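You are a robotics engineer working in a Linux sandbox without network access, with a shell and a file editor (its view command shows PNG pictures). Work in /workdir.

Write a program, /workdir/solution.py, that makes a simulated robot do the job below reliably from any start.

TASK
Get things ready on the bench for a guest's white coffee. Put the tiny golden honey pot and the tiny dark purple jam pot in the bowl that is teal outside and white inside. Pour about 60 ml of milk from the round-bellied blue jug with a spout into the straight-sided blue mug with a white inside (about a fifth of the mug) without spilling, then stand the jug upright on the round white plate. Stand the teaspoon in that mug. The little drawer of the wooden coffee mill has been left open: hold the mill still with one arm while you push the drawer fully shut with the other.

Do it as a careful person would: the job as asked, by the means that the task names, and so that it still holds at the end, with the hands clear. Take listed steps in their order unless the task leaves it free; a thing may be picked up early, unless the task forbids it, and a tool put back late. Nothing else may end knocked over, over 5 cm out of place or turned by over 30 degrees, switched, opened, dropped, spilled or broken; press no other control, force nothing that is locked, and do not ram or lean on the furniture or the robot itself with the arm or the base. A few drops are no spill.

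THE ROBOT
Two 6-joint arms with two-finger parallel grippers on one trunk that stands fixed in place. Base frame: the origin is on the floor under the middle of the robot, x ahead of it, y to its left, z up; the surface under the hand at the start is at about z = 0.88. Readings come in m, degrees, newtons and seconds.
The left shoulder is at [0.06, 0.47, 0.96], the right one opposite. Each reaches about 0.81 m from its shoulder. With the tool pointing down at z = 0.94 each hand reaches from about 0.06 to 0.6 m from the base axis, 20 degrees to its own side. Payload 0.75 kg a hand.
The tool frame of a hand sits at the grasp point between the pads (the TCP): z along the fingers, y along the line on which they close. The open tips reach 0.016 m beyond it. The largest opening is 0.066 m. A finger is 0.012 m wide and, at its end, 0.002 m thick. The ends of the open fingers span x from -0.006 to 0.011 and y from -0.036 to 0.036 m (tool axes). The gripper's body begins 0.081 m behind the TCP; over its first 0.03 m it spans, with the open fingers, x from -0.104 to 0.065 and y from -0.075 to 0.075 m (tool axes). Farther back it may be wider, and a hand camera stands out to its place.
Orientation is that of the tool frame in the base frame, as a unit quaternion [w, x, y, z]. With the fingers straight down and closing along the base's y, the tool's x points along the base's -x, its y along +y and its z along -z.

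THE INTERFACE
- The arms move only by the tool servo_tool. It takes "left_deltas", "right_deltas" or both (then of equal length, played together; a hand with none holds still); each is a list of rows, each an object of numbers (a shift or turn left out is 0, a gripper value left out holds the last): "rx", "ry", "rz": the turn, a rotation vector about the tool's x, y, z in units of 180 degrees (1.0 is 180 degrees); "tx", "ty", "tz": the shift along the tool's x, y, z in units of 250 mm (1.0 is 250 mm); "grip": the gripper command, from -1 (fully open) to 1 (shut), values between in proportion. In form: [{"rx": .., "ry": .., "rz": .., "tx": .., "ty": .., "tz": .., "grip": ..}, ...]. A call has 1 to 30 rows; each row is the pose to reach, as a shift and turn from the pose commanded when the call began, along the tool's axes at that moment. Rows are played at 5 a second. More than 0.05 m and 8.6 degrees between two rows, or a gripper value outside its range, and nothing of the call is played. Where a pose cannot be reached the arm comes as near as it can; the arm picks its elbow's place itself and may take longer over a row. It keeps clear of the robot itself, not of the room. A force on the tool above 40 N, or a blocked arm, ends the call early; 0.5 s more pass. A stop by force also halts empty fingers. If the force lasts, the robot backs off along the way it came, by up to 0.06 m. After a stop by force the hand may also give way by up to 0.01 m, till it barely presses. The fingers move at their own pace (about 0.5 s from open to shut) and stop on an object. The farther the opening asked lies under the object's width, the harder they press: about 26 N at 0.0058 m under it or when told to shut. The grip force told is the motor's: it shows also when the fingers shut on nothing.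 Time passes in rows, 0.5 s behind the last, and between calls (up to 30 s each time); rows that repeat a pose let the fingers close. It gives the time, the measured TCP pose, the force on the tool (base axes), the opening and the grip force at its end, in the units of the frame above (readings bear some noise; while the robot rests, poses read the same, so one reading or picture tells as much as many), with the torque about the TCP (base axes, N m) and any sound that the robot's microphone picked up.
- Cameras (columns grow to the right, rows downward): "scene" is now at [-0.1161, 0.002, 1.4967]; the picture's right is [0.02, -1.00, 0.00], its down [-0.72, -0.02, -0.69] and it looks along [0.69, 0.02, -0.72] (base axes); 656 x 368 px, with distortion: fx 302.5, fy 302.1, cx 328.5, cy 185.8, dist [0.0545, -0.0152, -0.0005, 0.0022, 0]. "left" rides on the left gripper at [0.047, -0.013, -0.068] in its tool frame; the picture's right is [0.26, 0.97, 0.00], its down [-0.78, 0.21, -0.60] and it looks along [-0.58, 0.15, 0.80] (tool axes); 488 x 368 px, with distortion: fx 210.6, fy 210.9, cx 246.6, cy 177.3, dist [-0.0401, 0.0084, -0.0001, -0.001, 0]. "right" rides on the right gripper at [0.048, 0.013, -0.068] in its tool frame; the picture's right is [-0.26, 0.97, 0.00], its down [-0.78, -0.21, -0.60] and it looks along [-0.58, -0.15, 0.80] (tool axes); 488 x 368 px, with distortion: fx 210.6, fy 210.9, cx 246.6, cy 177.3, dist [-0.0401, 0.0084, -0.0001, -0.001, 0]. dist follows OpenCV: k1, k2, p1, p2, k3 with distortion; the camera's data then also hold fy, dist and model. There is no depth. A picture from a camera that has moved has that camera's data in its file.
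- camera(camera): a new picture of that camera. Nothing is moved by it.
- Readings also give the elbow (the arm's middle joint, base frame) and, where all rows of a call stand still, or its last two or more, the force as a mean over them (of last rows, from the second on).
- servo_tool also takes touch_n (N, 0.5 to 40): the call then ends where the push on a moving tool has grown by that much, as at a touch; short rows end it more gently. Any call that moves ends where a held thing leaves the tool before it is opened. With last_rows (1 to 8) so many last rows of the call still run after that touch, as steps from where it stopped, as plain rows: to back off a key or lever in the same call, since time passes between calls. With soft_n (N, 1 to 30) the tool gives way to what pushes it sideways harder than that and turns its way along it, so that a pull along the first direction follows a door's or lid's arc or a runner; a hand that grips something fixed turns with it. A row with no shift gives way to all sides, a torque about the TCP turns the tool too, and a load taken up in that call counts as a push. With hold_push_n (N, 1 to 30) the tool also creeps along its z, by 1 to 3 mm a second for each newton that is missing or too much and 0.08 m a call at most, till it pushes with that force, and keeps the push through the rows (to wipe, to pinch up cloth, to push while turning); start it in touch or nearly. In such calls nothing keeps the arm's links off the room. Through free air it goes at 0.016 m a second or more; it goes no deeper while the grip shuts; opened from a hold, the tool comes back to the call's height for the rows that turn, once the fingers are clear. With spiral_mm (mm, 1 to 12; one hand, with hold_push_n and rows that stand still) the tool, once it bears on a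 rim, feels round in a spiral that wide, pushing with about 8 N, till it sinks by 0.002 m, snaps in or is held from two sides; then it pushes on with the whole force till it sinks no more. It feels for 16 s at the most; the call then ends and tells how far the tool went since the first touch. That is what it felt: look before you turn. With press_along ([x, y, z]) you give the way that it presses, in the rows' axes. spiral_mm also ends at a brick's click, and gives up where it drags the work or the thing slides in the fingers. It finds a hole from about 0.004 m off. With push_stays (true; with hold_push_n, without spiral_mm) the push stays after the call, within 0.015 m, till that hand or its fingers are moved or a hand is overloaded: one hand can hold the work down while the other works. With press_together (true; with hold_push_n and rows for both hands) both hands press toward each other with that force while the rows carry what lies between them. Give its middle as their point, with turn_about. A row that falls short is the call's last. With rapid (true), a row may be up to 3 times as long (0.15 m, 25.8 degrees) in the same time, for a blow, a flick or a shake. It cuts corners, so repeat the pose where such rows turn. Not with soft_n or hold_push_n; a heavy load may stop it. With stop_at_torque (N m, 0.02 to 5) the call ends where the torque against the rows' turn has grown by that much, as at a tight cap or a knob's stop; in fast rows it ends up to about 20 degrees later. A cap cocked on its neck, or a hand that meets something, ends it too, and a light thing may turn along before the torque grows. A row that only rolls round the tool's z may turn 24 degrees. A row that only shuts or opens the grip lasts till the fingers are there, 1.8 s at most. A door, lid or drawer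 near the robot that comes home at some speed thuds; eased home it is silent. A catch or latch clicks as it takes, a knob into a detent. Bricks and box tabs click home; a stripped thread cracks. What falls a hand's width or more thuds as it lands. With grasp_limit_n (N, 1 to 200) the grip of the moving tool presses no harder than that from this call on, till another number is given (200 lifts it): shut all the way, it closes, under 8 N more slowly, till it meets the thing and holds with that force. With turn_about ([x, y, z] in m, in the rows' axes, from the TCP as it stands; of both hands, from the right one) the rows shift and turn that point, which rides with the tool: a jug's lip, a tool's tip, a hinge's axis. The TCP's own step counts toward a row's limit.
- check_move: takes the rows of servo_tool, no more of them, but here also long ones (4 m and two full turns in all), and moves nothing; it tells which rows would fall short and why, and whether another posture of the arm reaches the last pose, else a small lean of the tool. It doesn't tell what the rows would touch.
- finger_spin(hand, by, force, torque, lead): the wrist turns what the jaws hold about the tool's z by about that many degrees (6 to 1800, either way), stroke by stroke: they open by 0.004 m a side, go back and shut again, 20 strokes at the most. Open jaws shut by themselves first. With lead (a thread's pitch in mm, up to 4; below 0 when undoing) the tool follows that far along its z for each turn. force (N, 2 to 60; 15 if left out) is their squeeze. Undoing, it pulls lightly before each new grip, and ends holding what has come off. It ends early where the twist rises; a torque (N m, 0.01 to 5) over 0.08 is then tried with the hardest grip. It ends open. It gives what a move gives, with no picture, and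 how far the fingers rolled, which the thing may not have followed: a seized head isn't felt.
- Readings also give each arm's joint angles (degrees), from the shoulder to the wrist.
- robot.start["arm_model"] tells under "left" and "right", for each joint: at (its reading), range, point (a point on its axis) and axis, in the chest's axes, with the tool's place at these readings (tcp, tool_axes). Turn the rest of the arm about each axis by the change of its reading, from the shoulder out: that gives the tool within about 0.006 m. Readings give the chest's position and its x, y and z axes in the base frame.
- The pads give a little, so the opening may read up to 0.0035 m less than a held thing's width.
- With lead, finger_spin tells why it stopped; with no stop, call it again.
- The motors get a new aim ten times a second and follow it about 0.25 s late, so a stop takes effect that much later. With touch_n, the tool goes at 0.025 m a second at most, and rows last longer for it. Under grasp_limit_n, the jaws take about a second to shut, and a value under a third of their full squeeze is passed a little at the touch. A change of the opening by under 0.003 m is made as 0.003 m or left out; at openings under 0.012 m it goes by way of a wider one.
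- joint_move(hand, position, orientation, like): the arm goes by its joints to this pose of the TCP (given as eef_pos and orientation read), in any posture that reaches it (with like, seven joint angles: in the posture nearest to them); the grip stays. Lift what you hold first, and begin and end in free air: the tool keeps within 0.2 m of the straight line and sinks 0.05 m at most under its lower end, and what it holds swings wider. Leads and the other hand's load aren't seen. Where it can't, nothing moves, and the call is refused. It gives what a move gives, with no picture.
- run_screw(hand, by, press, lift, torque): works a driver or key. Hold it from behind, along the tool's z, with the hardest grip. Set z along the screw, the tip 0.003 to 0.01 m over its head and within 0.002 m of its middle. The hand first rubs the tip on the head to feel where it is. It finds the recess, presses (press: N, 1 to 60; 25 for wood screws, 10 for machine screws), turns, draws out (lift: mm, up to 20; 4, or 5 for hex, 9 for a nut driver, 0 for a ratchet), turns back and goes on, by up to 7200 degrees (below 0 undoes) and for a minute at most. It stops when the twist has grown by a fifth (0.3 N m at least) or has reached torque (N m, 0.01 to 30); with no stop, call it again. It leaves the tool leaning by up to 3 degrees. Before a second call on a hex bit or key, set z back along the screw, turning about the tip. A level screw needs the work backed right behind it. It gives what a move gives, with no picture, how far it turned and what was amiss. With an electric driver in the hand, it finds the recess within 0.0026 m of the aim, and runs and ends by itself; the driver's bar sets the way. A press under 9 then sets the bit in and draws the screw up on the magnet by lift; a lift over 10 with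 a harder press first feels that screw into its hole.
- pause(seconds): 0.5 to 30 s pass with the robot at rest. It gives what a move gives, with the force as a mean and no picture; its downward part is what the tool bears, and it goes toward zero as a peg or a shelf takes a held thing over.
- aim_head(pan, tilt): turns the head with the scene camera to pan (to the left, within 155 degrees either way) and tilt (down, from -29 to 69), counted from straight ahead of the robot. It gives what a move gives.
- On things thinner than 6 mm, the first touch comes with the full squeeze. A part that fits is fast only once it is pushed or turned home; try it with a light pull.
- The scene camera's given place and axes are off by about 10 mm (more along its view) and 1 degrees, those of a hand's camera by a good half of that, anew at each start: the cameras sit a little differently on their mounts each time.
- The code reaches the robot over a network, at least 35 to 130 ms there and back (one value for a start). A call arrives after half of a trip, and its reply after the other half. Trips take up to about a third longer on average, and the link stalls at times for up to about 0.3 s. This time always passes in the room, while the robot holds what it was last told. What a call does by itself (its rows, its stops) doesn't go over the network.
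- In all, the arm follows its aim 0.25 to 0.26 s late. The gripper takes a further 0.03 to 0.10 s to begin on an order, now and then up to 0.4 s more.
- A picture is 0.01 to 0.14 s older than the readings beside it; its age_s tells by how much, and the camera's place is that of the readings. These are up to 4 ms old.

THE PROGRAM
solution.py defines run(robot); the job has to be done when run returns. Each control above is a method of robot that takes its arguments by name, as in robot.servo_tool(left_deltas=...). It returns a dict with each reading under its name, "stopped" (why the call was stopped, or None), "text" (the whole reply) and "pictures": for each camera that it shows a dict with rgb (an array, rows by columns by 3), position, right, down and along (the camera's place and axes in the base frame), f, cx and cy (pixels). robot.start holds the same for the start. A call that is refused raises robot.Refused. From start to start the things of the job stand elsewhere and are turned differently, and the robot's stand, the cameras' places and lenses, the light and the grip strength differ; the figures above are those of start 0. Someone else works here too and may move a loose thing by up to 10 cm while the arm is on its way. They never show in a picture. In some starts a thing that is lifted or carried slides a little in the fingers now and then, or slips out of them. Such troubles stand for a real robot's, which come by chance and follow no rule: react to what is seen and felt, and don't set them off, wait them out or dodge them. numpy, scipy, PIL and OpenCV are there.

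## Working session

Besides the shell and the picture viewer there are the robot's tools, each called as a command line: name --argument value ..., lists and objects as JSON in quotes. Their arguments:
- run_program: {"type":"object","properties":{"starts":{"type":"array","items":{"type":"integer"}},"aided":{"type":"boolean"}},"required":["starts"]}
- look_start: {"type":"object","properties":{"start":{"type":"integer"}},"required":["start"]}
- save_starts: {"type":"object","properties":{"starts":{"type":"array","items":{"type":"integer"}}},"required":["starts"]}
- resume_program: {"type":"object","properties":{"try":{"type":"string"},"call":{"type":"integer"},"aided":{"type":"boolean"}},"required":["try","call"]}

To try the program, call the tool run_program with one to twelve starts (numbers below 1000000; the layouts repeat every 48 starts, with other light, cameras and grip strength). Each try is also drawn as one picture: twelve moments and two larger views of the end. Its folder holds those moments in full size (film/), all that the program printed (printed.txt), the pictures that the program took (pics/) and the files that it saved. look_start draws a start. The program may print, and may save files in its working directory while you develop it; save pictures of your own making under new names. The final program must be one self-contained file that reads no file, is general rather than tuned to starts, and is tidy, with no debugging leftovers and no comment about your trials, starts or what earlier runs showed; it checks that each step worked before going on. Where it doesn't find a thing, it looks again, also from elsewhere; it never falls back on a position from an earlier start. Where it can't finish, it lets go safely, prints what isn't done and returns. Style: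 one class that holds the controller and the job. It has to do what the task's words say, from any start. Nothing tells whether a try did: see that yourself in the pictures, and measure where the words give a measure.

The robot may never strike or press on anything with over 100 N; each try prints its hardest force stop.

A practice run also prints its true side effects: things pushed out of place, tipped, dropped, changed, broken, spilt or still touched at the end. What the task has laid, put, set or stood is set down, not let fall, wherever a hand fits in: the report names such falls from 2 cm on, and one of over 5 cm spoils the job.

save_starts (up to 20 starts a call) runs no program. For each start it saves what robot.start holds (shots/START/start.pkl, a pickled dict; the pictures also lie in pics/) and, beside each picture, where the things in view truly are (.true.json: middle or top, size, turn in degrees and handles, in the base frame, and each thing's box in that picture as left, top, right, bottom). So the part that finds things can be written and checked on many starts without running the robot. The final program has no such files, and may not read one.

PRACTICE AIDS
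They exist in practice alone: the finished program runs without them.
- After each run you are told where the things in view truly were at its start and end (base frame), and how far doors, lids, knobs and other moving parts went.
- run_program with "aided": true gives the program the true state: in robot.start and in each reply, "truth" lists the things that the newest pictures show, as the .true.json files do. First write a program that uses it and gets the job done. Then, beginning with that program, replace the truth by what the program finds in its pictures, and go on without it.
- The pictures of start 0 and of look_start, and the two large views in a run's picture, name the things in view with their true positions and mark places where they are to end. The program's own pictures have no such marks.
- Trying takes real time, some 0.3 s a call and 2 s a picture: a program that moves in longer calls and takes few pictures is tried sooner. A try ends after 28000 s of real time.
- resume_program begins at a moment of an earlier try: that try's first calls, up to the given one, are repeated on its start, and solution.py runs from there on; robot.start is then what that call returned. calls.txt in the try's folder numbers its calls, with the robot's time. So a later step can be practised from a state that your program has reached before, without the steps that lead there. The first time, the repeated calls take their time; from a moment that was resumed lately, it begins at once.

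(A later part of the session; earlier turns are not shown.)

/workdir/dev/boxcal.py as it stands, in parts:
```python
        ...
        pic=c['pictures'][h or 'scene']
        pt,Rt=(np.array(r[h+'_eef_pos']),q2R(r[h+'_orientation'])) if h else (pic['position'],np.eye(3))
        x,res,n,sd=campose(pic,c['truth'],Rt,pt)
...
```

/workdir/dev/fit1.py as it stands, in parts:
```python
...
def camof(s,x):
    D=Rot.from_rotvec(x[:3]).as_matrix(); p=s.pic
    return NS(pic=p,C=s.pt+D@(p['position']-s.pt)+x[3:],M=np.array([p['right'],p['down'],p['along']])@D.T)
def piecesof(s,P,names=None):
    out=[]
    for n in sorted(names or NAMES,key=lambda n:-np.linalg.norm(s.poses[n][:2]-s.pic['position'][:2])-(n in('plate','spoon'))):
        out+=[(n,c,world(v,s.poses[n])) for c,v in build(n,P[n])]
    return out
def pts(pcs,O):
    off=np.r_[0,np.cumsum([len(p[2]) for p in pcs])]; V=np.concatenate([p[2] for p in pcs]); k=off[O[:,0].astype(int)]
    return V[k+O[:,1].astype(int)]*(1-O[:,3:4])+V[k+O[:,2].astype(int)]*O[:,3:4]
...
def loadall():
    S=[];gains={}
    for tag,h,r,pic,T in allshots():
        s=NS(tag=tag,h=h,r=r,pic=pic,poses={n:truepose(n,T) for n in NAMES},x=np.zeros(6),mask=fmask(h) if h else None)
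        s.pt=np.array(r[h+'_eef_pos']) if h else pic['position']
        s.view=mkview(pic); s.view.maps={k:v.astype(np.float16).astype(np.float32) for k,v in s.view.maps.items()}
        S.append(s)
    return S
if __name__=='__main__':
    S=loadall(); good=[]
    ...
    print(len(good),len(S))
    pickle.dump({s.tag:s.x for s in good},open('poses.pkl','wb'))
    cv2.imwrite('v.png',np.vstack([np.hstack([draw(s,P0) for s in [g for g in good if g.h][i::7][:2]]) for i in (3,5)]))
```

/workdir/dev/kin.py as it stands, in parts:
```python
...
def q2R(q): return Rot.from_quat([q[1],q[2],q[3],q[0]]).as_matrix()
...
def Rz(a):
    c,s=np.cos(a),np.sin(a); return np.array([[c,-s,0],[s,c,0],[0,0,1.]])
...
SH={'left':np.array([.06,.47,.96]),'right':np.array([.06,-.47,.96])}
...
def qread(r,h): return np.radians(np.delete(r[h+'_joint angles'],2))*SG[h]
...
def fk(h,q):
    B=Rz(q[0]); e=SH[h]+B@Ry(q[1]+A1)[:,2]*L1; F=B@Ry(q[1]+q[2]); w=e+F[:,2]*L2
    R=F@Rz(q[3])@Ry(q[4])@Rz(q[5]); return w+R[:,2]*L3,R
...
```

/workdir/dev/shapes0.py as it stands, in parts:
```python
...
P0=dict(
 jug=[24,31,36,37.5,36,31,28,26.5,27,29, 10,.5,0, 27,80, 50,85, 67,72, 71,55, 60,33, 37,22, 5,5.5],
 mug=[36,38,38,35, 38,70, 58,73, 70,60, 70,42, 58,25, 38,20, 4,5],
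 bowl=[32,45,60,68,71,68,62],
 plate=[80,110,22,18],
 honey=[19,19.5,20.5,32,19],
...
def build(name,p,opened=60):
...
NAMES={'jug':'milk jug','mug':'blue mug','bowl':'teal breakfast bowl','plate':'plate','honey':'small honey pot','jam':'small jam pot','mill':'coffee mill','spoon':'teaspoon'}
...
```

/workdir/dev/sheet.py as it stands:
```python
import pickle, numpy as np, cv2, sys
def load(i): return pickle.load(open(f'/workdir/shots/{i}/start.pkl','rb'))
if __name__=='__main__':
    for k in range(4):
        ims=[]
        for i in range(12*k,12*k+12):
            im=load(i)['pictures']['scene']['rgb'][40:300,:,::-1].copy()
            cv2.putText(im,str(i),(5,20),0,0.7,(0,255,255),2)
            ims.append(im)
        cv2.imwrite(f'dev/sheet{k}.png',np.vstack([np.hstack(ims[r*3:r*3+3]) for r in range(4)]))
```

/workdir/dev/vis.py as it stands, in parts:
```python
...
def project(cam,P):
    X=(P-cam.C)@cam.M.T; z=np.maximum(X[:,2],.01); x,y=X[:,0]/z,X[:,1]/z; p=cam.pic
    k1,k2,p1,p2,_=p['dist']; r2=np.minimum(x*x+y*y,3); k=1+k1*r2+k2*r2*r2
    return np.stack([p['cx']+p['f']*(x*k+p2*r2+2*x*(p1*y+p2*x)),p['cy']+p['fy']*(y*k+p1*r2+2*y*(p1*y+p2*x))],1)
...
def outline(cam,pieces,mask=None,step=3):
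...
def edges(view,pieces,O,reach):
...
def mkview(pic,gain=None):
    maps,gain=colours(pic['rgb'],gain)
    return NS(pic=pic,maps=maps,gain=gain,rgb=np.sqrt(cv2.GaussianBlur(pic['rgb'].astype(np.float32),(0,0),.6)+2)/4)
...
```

View /workdir/dev/v.png

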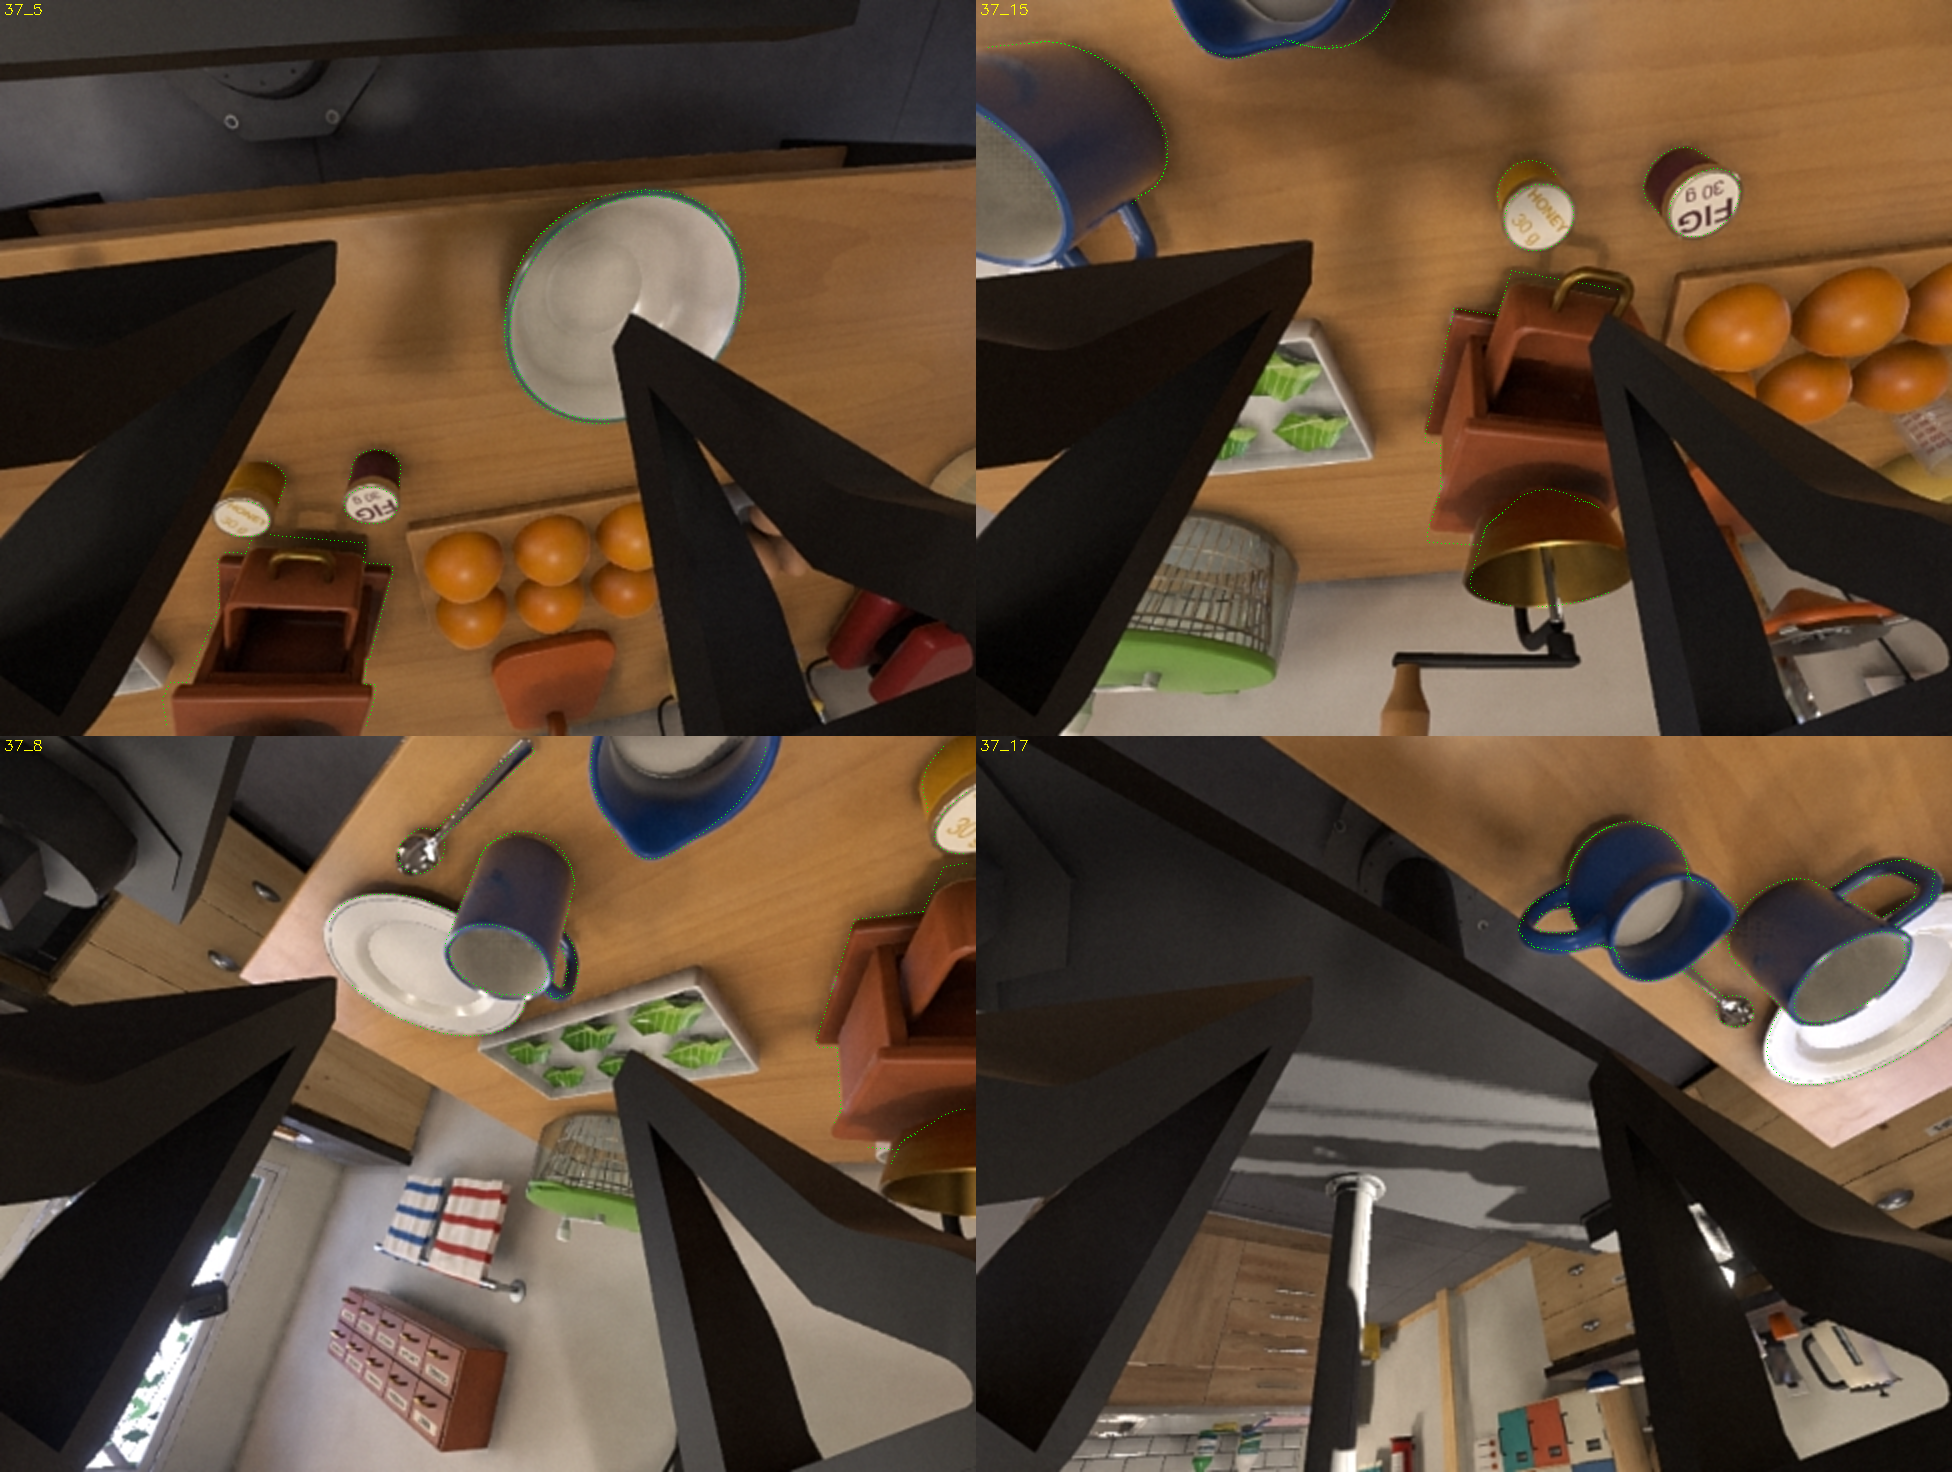

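```bash
cd /workdir/dev; cat > fit2.py <<'E'
from fit1 import *
def bundle(S,P,free,iters=5,reaches=(5,4,3,2.5,2.5),sig=4.):
    P={k:np.array(v,float) for k,v in P.items()}; Pinit={k:v.copy() for k,v in P.items()}
    sp=[(n,i) for n in free for i in range(len(P[n]))]
    runs=sorted({s.tag.split('_')[0] for s in S}); op=[(r,n,j) for r in runs for n in NAMES for j in range(3)]
    dp={(r,n):np.zeros(3) for r in runs for n in NAMES}
    for s in S: s.base=getattr(s,'base',None) or {n:s.poses[n].copy() for n in NAMES}
    N=len(sp)+len(op)+6*len(S)
    for it in range(iters):
        H=np.zeros((N,N)); g=np.zeros(N); allr=[]
        B={n:[v for c,v in build(n,P[n])] for n in NAMES}; dB={}
        for n,i in sp:
            p=P[n].copy(); p[i]+=.01; dB[n,i]=[(v2-v)/.01 for (c,v2),v in zip(build(n,p),B[n])]
        for si,s in enumerate(S):
            run=s.tag.split('_')[0]; s.poses={n:s.base[n]+dp[run,n] for n in NAMES}
            pcs=piecesof(s,P); cam=camof(s,s.x); O=outline(cam,pcs,s.mask); e,w=edges(s.view,pcs,O,reaches[it]); X=pts(pcs,O); nn=O[:,6:8]
            res=lambda cam,X:((project(cam,X)-e)*nn).sum(1); r=res(cam,X); JX=np.stack([(res(cam,X+d*1e-5)-r)/1e-5 for d in np.eye(3)],1)
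            J=np.zeros((len(r),N)); own=np.array([pcs[int(k)][0] for k in O[:,0]]); first={}
            for k,p in enumerate(pcs): first.setdefault(p[0],k)
            for a,(n,i) in enumerate(sp):
                m=own==n
                if m.any():
                    O2=O[m].copy(); O2[:,0]-=first[n]; J[m,a]=(JX[m]*(pts([(0,0,v) for v in dB[n,i]],O2)@Rz(s.poses[n][2]).T)).sum(1)
            for a,(rn,n,j) in enumerate(op):
                m=own==n
                if rn==run and m.any(): J[m,len(sp)+a]=JX[m,j] if j<2 else (JX[m]*np.cross([0,0,1],X[m]-[*s.poses[n][:2],0])).sum(1)
            o=len(sp)+len(op)+6*si
            for j in range(6): J[:,o+j]=(res(camof(s,s.x+np.eye(6)[j]*1e-5),X)-r)/1e-5
            W=w/(1+(r/(reaches[it]/4))**2); nz=np.where(np.abs(J).sum(0)>0)[0]; Jn=J[:,nz]
            H[np.ix_(nz,nz)]+=Jn.T@(Jn*W[:,None]); g[nz]+=Jn.T@(W*r); allr.append(r[w>.5])
            pr=1/np.array([.05]*3+[.01]*3)**2; H[o+np.arange(6),o+np.arange(6)]+=pr; g[o:o+6]+=pr*s.x
            s.sd=np.sqrt(np.diag(np.linalg.inv(H[o:o+6,o:o+6]))); s.H=H[o:o+6,o:o+6].copy()
        for a,(n,i) in enumerate(sp): k=1/sig**2 if P[n][i]>1 else 25; H[a,a]+=k; g[a]+=k*(P[n][i]-Pinit[n][i])
        for a,(rn,n,j) in enumerate(op):
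            k=1/(.00015 if j<2 else .005)**2; H[len(sp)+a,len(sp)+a]+=k; g[len(sp)+a]+=k*dp[rn,n][j]
        d=-np.linalg.solve(H,g)
        for a,(n,i) in enumerate(sp): P[n][i]+=d[a]
        for a,(rn,n,j) in enumerate(op): dp[rn,n][j]+=d[len(sp)+a]
        for si,s in enumerate(S): s.x=s.x+d[len(sp)+len(op)+6*si:][:6]
        print(it,'mad',np.median(np.abs(np.concatenate(allr))))
    for k,v in dp.items(): print(k,np.round(v[:2]*1e3,1),np.round(np.degrees(v[2]),1),end='; ')
    print()
    for n in free: print(n,np.round(P[n],1).tolist())
    return P
if __name__=='__main__':
    X=pickle.load(open('poses.pkl','rb')); S=[s for s in loadall() if s.tag in X]
    for s in S: s.x=X[s.tag]
    P0['mill']=[75,10,60,95,66,104, 20,108, 42,132, 52,160, 43,17,72,118, 148]
    P=bundle(S,P0,list(NAMES),7,(7,5,4,3,3,2.5,2.5))
    pickle.dump((P,[(s.tag,s.h,s.r,s.x,s.sd,s.H) for s in S]),open('fit2.pkl','wb'))
E
time python3 fit2.py
cat > err.py <<'E'
from crops import *
P,L=pickle.load(open('fit2.pkl','rb'))
DQ={}
for run in ['006_start37','006_start13']:
    for k,s in enumerate(pickle.load(open(f'/workdir/runs/{run}/log.pkl','rb'))[1]): DQ[run[-2:]+'_%d'%k]=s[2]
def jac(h,q):
    p,R=fk(h,q); J=np.zeros((6,6))
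    for j in range(6):
        p2,R2=fk(h,q+np.eye(6)[j]*1e-6); J[:3,j]=Rot.from_matrix(R2@R.T).as_rotvec()/1e-6; J[3:,j]=(p2-p)/1e-6
    return J,R
for run in('37','13'):
  for h in('left','right'):
    G=[l for l in L if l[0][:2]==run and l[1]==h and np.degrees(l[4][:3]).max()<.35]
    print(run,h,len(G))
    for tag,_,r,x,sd,H in G[:(20 if run=='37' and h=='left' else 0)]:
        q=qread(r,h); J,R=jac(h,q)
        print(tag,np.round(np.degrees(q)).astype(int),np.sign(DQ[tag]).astype(int),'dq',np.round(np.degrees(np.linalg.solve(J,x)),1),'tool',np.round(np.degrees(R.T@x[:3]),1),np.round(x[3:]*1e3))
    for model in('none','joints','joints+mount','joints+mount+dir','joints+mount+base'):
        A=[];b=[]
        for tag,_,r,x,sd,H in G:
            J,R=jac(h,qread(r,h)); Z=np.zeros((3,3)); p=np.array(r[h+'_eef_pos'])-SH[h]
            Bs=np.block([[np.eye(3),Z],[-np.cross(np.eye(3),p)*1.0*-1*-1*-1*-1,np.eye(3)]]); Bs[3:,:3]=np.cross(np.eye(3),p).T
            a=np.hstack([J*('joints' in model),np.block([[R,Z],[Z,R]])*('mount' in model),J*np.sign(DQ[tag])*('dir' in model),Bs*('base' in model)])
            W=np.diag([1/.005]*3+[1/.001]*3); A.append(W@a); b.append(W@x)
        A=np.vstack(A); b=np.concatenate(b); pr=np.diag(1/np.array([.03]*6+[.02]*3+[.005]*3+[.01]*6+[.02]*3+[.005]*3))
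        c=np.linalg.lstsq(np.vstack([A,pr]),np.r_[b,np.zeros(24)],rcond=None)[0]; e=(b-A@c).reshape(-1,6)*([.005*57.3]*3+[1]*3)
        print('  ',model,'rms',np.round(np.sqrt((e**2).mean(0)),1),'dq',np.round(np.degrees(c[:6]),1),'mount',np.round(np.degrees(c[6:9]),1),np.round(c[9:12]*1e3,1),np.round(np.degrees(c[12:18]),1) if 'dir' in model else '')
E
python3 err.py
```

```text
0 mad 0.571830040547009
1 mad 0.3347691043202243
2 mad 0.30686659071624645
3 mad 0.29782931838349114
4 mad 0.2815948103032705
5 mad 0.27498772111172975
6 mad 0.277348576309477
('13', 'jug') [-0.3 -0.5] 0.0; ('13', 'mug') [-0.3  0.5] -0.2; ('13', 'bowl') [0.2 0.2] 0.1; ('13', 'plate') [0.2 0.1] 0.0; ('13', 'honey') [-0.  -0.1] -0.0; ('13', 'jam') [-0.1 -0. ] 0.0; ('13', 'mill') [ 0.3 -0.1] -0.0; ('13', 'spoon') [ 0. -0.] 0.2; ('37', 'jug') [-0.6  0.3] -0.0; ('37', 'mug') [ 0.5 -0.3] -0.1; ('37', 'bowl') [0.  0.1] 0.0; ('37', 'plate') [0.1 0.3] -0.0; ('37', 'honey') [-0.1 -0.1] 0.0; ('37', 'jam') [-0.1 -0.2] -0.0; ('37', 'mill') [ 0.3 -0.1] -0.1; ('37', 'spoon') [-0.2 -0. ] 0.2; 
jug [25.4, 30.1, 33.2, 36.5, 36.4, 33.2, 30.9, 28.8, 29.9, 30.8, 8.5, 0.3, -0.1, 26.3, 87.2, 51.8, 89.2, 68.2, 78.7, 71.4, 61.6, 59.4, 41.5, 35.5, 24.0, 3.8, 6.5]
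mug [33.3, 37.5, 38.9, 35.3, 38.1, 73.0, 59.6, 72.3, 68.3, 63.7, 69.0, 36.5, 60.8, 24.8, 40.2, 18.3, 4.6, 5.5]
bowl [27.6, 50.9, 58.1, 66.7, 72.6, 69.8, 61.9]
plate [80.0, 110.2, 17.9, 18.0]
honey [18.1, 19.4, 20.5, 32.0, 19.3]
jam [18.1, 19.8, 20.5, 32.0, 19.4]
mill [73.3, 10.2, 59.2, 99.1, 66.5, 108.3, 15.6, 112.3, 42.7, 129.0, 53.5, 164.9, 43.9, 21.7, 72.3, 117.5, 148.0]
spoon [-69.9, 24.6, 4.4, 2.1, 46.5, 22.7, 14.0, 2.7, 13.1, 10.4]
37 left 22
37_1 [-32 -32 124 -32  72  43] [-1 -1  1 -1 -1  1] dq [-1.2  1.8 -1.   3.6  0.2 -0.2] tool [-1.4  3.4  1.4] [ 6.  2. -8.]
37_3 [-61  27  44  -5  87  34] [-1  1 -1 -1  1  1] dq [-1.1  1.9 -2.5  3.9  1.4 -0.6] tool [-2.4  2.7  0.6] [ 5. -2. -6.]
37_4 [-55 -38 116   1  78 -19] [ 1 -1  1  1 -1 -1] dq [-1.1  1.2 -0.5  3.8  0.3 -0.7] tool [-3.4 -0.1  1.1] [ 9.  2. -2.]
37_5 [-38 -11 100  -2 102 -21] [ 1  1 -1 -1  1 -1] dq [-1.3  1.  -0.9  3.7  0.9 -0.8] tool [-4.  -0.4 -0.3] [ 5.  4. -0.]
37_6 [ -4 -29 121 -28  63  94] [ 1 -1  1 -1 -1  1] dq [-2.4  1.1 -1.   4.5 -0.2 -1.9] tool [1.1 3.1 2.1] [ 2.  0. -5.]
37_8 [-57   4  80 -10  62   1] [-1  1 -1 -1 -1 -1] dq [-1.1  1.6 -1.7  4.   1.3 -0.9] tool [-2.9  1.4  1.9] [ 5. -3. -6.]
37_9 [-40   2  87 -22  69  54] [ 1 -1  1 -1  1  1] dq [-1.3  1.6 -1.7  4.   0.7 -1.1] tool [-1.   3.3  1.5] [ 4. -2. -7.]
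37_10 [-18   3  68   4 115  13] [ 1  1 -1  1  1 -1] dq [-1.9  1.  -1.3  4.2  1.1 -1.3] tool [-3.7  1.6 -1.2] [2. 1. 1.]
37_13 [-61  20  54  -1 108 -20] [ 1  1 -1 -1 -1 -1] dq [-0.9  2.  -2.8  3.6  2.1 -0.5] tool [-3.7  0.1 -0.8] [ 6. -0. -2.]
37_14 [-56 -11  95   3  79 -13] [ 1 -1  1  1 -1  1] dq [-0.9  1.5 -1.5  3.6  1.2 -0.6] tool [-3.5  0.4  1. ] [ 8.  0. -1.]
37_15 [-48  32  40   2 103 -24] [ 1  1 -1 -1  1 -1] dq [-1.   1.9 -2.9  3.6  2.2 -0.4] tool [-3.6 -0.3 -0.3] [ 3.  1. -2.]
37_16 [-70  18  72  26  65 -35] [-1 -1  1  1 -1 -1] dq [-0.8  1.3 -1.4  3.4  1.2 -0.2] tool [-2.7 -1.1  1.8] [ 4. -2.  1.]
37_17 [-43   0  76 -15  99 114] [ 1 -1  1 -1  1  1] dq [-1.7  2.1 -2.5  3.9  1.  -1.1] tool [2.5 2.9 0.1] [ 7. -4. -4.]
37_18 [-37  21  63   9 119 -24] [ 1  1 -1  1  1 -1] dq [-1.3  1.2 -1.5  3.7  1.4 -0.8] tool [-3.8 -0.7 -1.4] [3. 1. 2.]
37_19 [-31 -43 110 -12  93  64] [ 1 -1  1 -1 -1  1] dq [-2.2  1.1 -0.4  4.2 -0.4 -1.4] tool [-0.9  3.4  0.3] [ 8.  4. -4.]
37_20 [-69 -32 119  11  89 -42] [-1  1  1  1 -1 -1] dq [-0.5  1.  -0.4  3.6  0.4  0. ] tool [-3.2 -1.7  0.6] [11.  2.  1.]
37_21 [-37   6  83   2 101 -33] [ 1  1 -1 -1  1  1] dq [-1.4  0.9 -1.   3.7  1.1 -0.9] tool [-3.8 -1.3 -0.3] [3. 2. 0.]
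37_22 [-41  17  61  -5 101  35] [-1  1 -1 -1 -1  1] dq [-1.   2.2 -3.1  3.6  2.  -0.6] tool [-2.2  3.1 -0.1] [ 7.  0. -2.]
37_23 [-70   1  86   2 101 -17] [-1 -1  1  1  1 -1] dq [-0.6  1.5 -1.6  3.6  1.3 -0.2] tool [-3.8  0.1 -0.3] [ 9. -1.  0.]
37_24 [ -6 -46 117 -21  91  56] [ 1 -1  1 -1 -1  1] dq [-3.8  0.8 -0.4  4.9 -0.9 -2.6] tool [-1.4  3.5  0.5] [ 4.  4. -5.]
   none rms [3.2 2.  0.5 6.1 2.3 3.6] dq [0. 0. 0. 0. 0. 0.] mount [0. 0. 0.] [0. 0. 0.] 
   joints rms [0.3 0.2 0.1 1.6 2.2 1.9] dq [-1.1  1.2 -1.1  3.7  0.8 -0.6] mount [0. 0. 0.] [0. 0. 0.] 
   joints+mount rms [0.2 0.2 0.1 1.5 1.5 1.8] dq [-1.2  0.9 -0.9  3.5  0.7 -0.5] mount [-0.3  0.4 -0.2] [-0.8  2.2  1.2] 
   joints+mount+dir rms [0.2 0.2 0.2 1.3 1.2 1.5] dq [-1.2  0.9 -0.9  3.5  0.6 -0.5] mount [-0.3  0.5 -0.2] [-0.8  2.1  1. ] [-0.1 -0.1  0.1  0.   0.   0.1]
   joints+mount+base rms [0.1 0.1 0.1 0.5 0.7 0.5] dq [-0.7  0.1 -0.3  3.4  0.8 -0.4] mount [-0.2  0.2 -0.2] [ 1.   2.7 -0.3] 
37 right 16
   none rms [2.5 2.3 1.9 5.3 6.  7.1] dq [0. 0. 0. 0. 0. 0.] mount [0. 0. 0.] [0. 0. 0.] 
   joints rms [0.5 0.4 0.3 5.9 5.9 2.9] dq [-1.5 -0.2  1.2  2.9 -1.9  1.1] mount [0. 0. 0.] [0. 0. 0.] 
   joints+mount rms [0.2 0.2 0.1 0.9 0.9 1.5] dq [-1.1 -0.7  0.3  2.9 -0.2  1. ] mount [-0.5 -0.3  0.4] [-8.1 -3.6 10. ] 
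   joints+mount+dir rms [0.1 0.2 0.1 0.8 0.8 1.5] dq [-1.1 -0.7  0.2  2.9 -0.1  1. ] mount [-0.4 -0.3  0.4] [-7.8 -3.8 10.4] [ 0.1 -0.  -0.1  0.  -0.  -0. ]
   joints+mount+base rms [0.1 0.1 0.1 0.6 0.5 1.3] dq [-0.5 -0.6  0.   2.8 -0.4  1.2] mount [-0.3 -0.3  0.5] [-8.6 -3.1  9.2] 
13 left 19
   none rms [0.7 2.3 0.6 3.5 4.1 2.7] dq [0. 0. 0. 0. 0. 0.] mount [0. 0. 0.] [0. 0. 0.] 
   joints rms [0.5 0.8 0.3 1.9 2.4 1. ] dq [ 1.5  0.7 -0.5 -1.6  1.2  1.9] mount [0. 0. 0.] [0. 0. 0.] 
   joints+mount rms [0.2 0.2 0.1 0.7 1.2 0.9] dq [ 0.8  0.5 -0.8 -0.9  1.9  0.8] mount [ 1.1 -0.4  0.4] [-1.7  3.3  3.5] 
   joints+mount+dir rms [0.2 0.2 0.1 0.7 1.2 0.9] dq [ 0.8  0.5 -0.8 -0.9  1.9  0.8] mount [ 1.1 -0.4  0.4] [-1.6  3.4  3.3] [-0.   0.   0.1  0.   0.   0. ]
   joints+mount+base rms [0.1 0.2 0.1 0.3 0.4 0.7] dq [ 0.3 -0.1 -0.2 -0.9  1.8  0.6] mount [ 1.  -0.6  0.2] [-1.1  1.9  2.6] 
13 right 21
   none rms [0.7 1.9 0.8 1.8 5.2 3.3] dq [0. 0. 0. 0. 0. 0.] mount [0. 0. 0.] [0. 0. 0.] 
   joints rms [0.1 0.3 0.2 1.5 2.5 1.2] dq [ 1.2 -0.6  1.2 -1.3 -2.3  1.6] mount [0. 0. 0.] [0. 0. 0.] 
   joints+mount rms [0.1 0.2 0.1 1.2 1.3 1. ] dq [ 1.  -0.3 -0.  -1.2 -1.4  1. ] mount [0.1 0.1 0.4] [1.  2.6 5. ] 
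   joints+mount+dir rms [0.1 0.2 0.1 1.1 1.3 0.8] dq [ 1.  -0.4  0.1 -1.1 -1.4  1. ] mount [0.1 0.1 0.4] [1.  2.7 4.7] [ 0.   0.1 -0.  -0.   0.1  0. ]
   joints+mount+base rms [0.1 0.2 0.1 0.6 0.4 0.7] dq [ 0.3 -0.  -0.4 -1.4 -1.5  0.6] mount [0.  0.1 0.3] [0.4 1.4 4. ] 
real	0m10.383s
user	0m17.720s
sys	0m0.836s
```

```bash
cd /workdir/dev
cat > fing.py <<'E'
from boxcal import *
from vis import *
from sheet import load
import cv2
def finger(p,side,w):
    x0,x1,th,a,b,c,d,e=p
    V=np.array([[x0,0,16],[x1,0,16],[x1,th,16],[x0,th,16],[-a,0,-15],[b,0,-15],[c,d,-15],[-e,d,-15]],float)/1000
    V[:,1]=side*(V[:,1]+w/2); return V
S=[]
for i in range(60):
    s=load(i)
    for h in('left','right'):
        pic=s['pictures'][h]; p,R=np.array(s[h+'_eef_pos']),q2R(s[h+'_orientation'])
        C=R.T@(pic['position']-p); M=np.array([pic['right'],pic['down'],pic['along']])@R
        v=mkview(pic); v.maps={'dark':v.maps['dark']}
        S.append(NS(h=h,i=i,pic=pic,C=C,M=M,view=v,x=np.zeros(6),w=s[h+'_width']))
for h in('left','right'):
    print(h,np.mean([s.C for s in S if s.h==h],0).round(4),np.std([s.C for s in S if s.h==h],0).round(4),np.mean([s.M for s in S if s.h==h],0).round(3).tolist())
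cam=lambda s,x:NS(pic=s.pic,C=s.C+x[3:],M=s.M@Rot.from_rotvec(x[:3]).as_matrix().T)
P=np.array([-6,6,2,10,10,12,12,8.]); Pi=P.copy()
def pcs(P,s): return [('f','dark',finger(P,k,s.w)) for k in(1,-1)]
def pts(pc,O):
    V=np.concatenate([p[2] for p in pc]); k=O[:,0].astype(int)*8
    return V[k+O[:,1].astype(int)]*(1-O[:,3:4])+V[k+O[:,2].astype(int)]*O[:,3:4]
for it,reach in enumerate((25,20,15,10,6,4,3,3)):
    N=8+6*len(S); H=np.zeros((N,N)); g=np.zeros(N); R_=[]
    for si,s in enumerate(S):
        pc=pcs(P,s); O=outline(cam(s,s.x),pc); X=pts(pc,O); O=O[X[:,2]>-.0149]; X=pts(pc,O); e,w=edges(s.view,pc,O,reach)
        res=lambda x,X:((project(cam(s,x),X)-e)*O[:,6:8]).sum(1); r=res(s.x,X)
        J=np.stack([(res(s.x,pts(pcs(P+d*.01,s),O))-r)/.01 for d in np.eye(8)]+[(res(s.x+d*1e-5,X)-r)/1e-5 for d in np.eye(6)],1)
        W=w/(1+(r/(reach/3))**2)/4; ix=np.r_[0:8,8+6*si:14+6*si]; H[np.ix_(ix,ix)]+=J.T@(J*W[:,None]); g[ix]+=J.T@(W*r)
        pr=1/np.array([.007]*3+[.004]*3)**2; H[ix[8:],ix[8:]]+=pr; g[ix[8:]]+=pr*s.x; R_.append(r[w>.5]); s.q=np.mean(w*(np.abs(r)<1.5))
    k=np.array([1,1,4,.02,.02,.02,.02,.02])*(1 if it>1 else 1); H[range(8),range(8)]+=k; g[:8]+=k*(P-Pi)
    d=-np.linalg.solve(H,g); P+=d[:8]
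    for si,s in enumerate(S): s.x=s.x+d[8+6*si:][:6]
    print(reach,np.median(np.abs(np.concatenate(R_))).round(2),P.round(1))
for h in('left','right'):
    X=np.array([s.x for s in S if s.h==h])*([57.3]*3+[1e3]*3); print(h,X.mean(0).round(2),X.std(0).round(2),np.abs(X).max(0).round(1))
print(np.sort([s.q for s in S]).round(2)[::8])
ims=[]
for s in sorted(S,key=lambda s:s.q)[:3]+S[:3]:
    im=s.pic['rgb'][:,:,::-1].copy()
    for p in outline(cam(s,s.x),pcs(P,s),None,2)[:,4:6]: im[int(p[1]+.5),int(p[0]+.5)]=(0,255,0)
    ims.append(im)
cv2.imwrite('v.png',np.vstack([np.hstack(ims[:3]),np.hstack(ims[3:])]))
E
python3 fing.py
```

```text
left [ 0.0474 -0.0126 -0.0684] [0.0006 0.0005 0.0007] [[0.256, 0.967, -0.001], [-0.775, 0.205, -0.597], [-0.577, 0.153, 0.802]]
right [ 0.0475  0.0125 -0.0667] [0.0008 0.0006 0.0006] [[-0.256, 0.967, 0.0], [-0.775, -0.205, -0.597], [-0.577, -0.153, 0.802]]
25 7.64 [-3.3  6.4  4.3  8.8 10.  11.9 18.3  8. ]
20 1.12 [-2.9  6.8  3.1  8.5 10.  14.3 13.2  8. ]
15 0.49 [-2.6  7.1  1.9  8.3 10.  14.3 12.7  8. ]
10 0.29 [-2.5  7.4  1.3  8.3 10.  14.5 12.3  8. ]
6 0.25 [-2.4  7.5  1.1  8.3 10.  14.5 12.2  8. ]
4 0.23 [-2.4  7.5  1.   8.3 10.  14.5 12.4  8. ]
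3 0.22 [-2.4  7.5  1.   8.3 10.  14.4 12.6  8. ]
3 0.21 [-2.3  7.5  1.   8.3 10.  14.4 12.7  8. ]
left [ 0.16 -0.02 -0.02 -0.96  0.48  0.24] [0.18 0.14 0.26 4.52 3.52 5.39] [ 0.5  0.4  0.7 10.6 10.2 15. ]
right [-0.23  0.    0.12 -0.45 -0.7  -0.04] [0.17 0.14 0.3  4.46 2.79 6.04] [ 0.7  0.3  1.   9.9  7.7 16.5]
[0.28 0.71 0.78 0.81 0.83 0.84 0.86 0.87 0.89 0.9  0.92 0.93 0.94 0.95 0.97]
```

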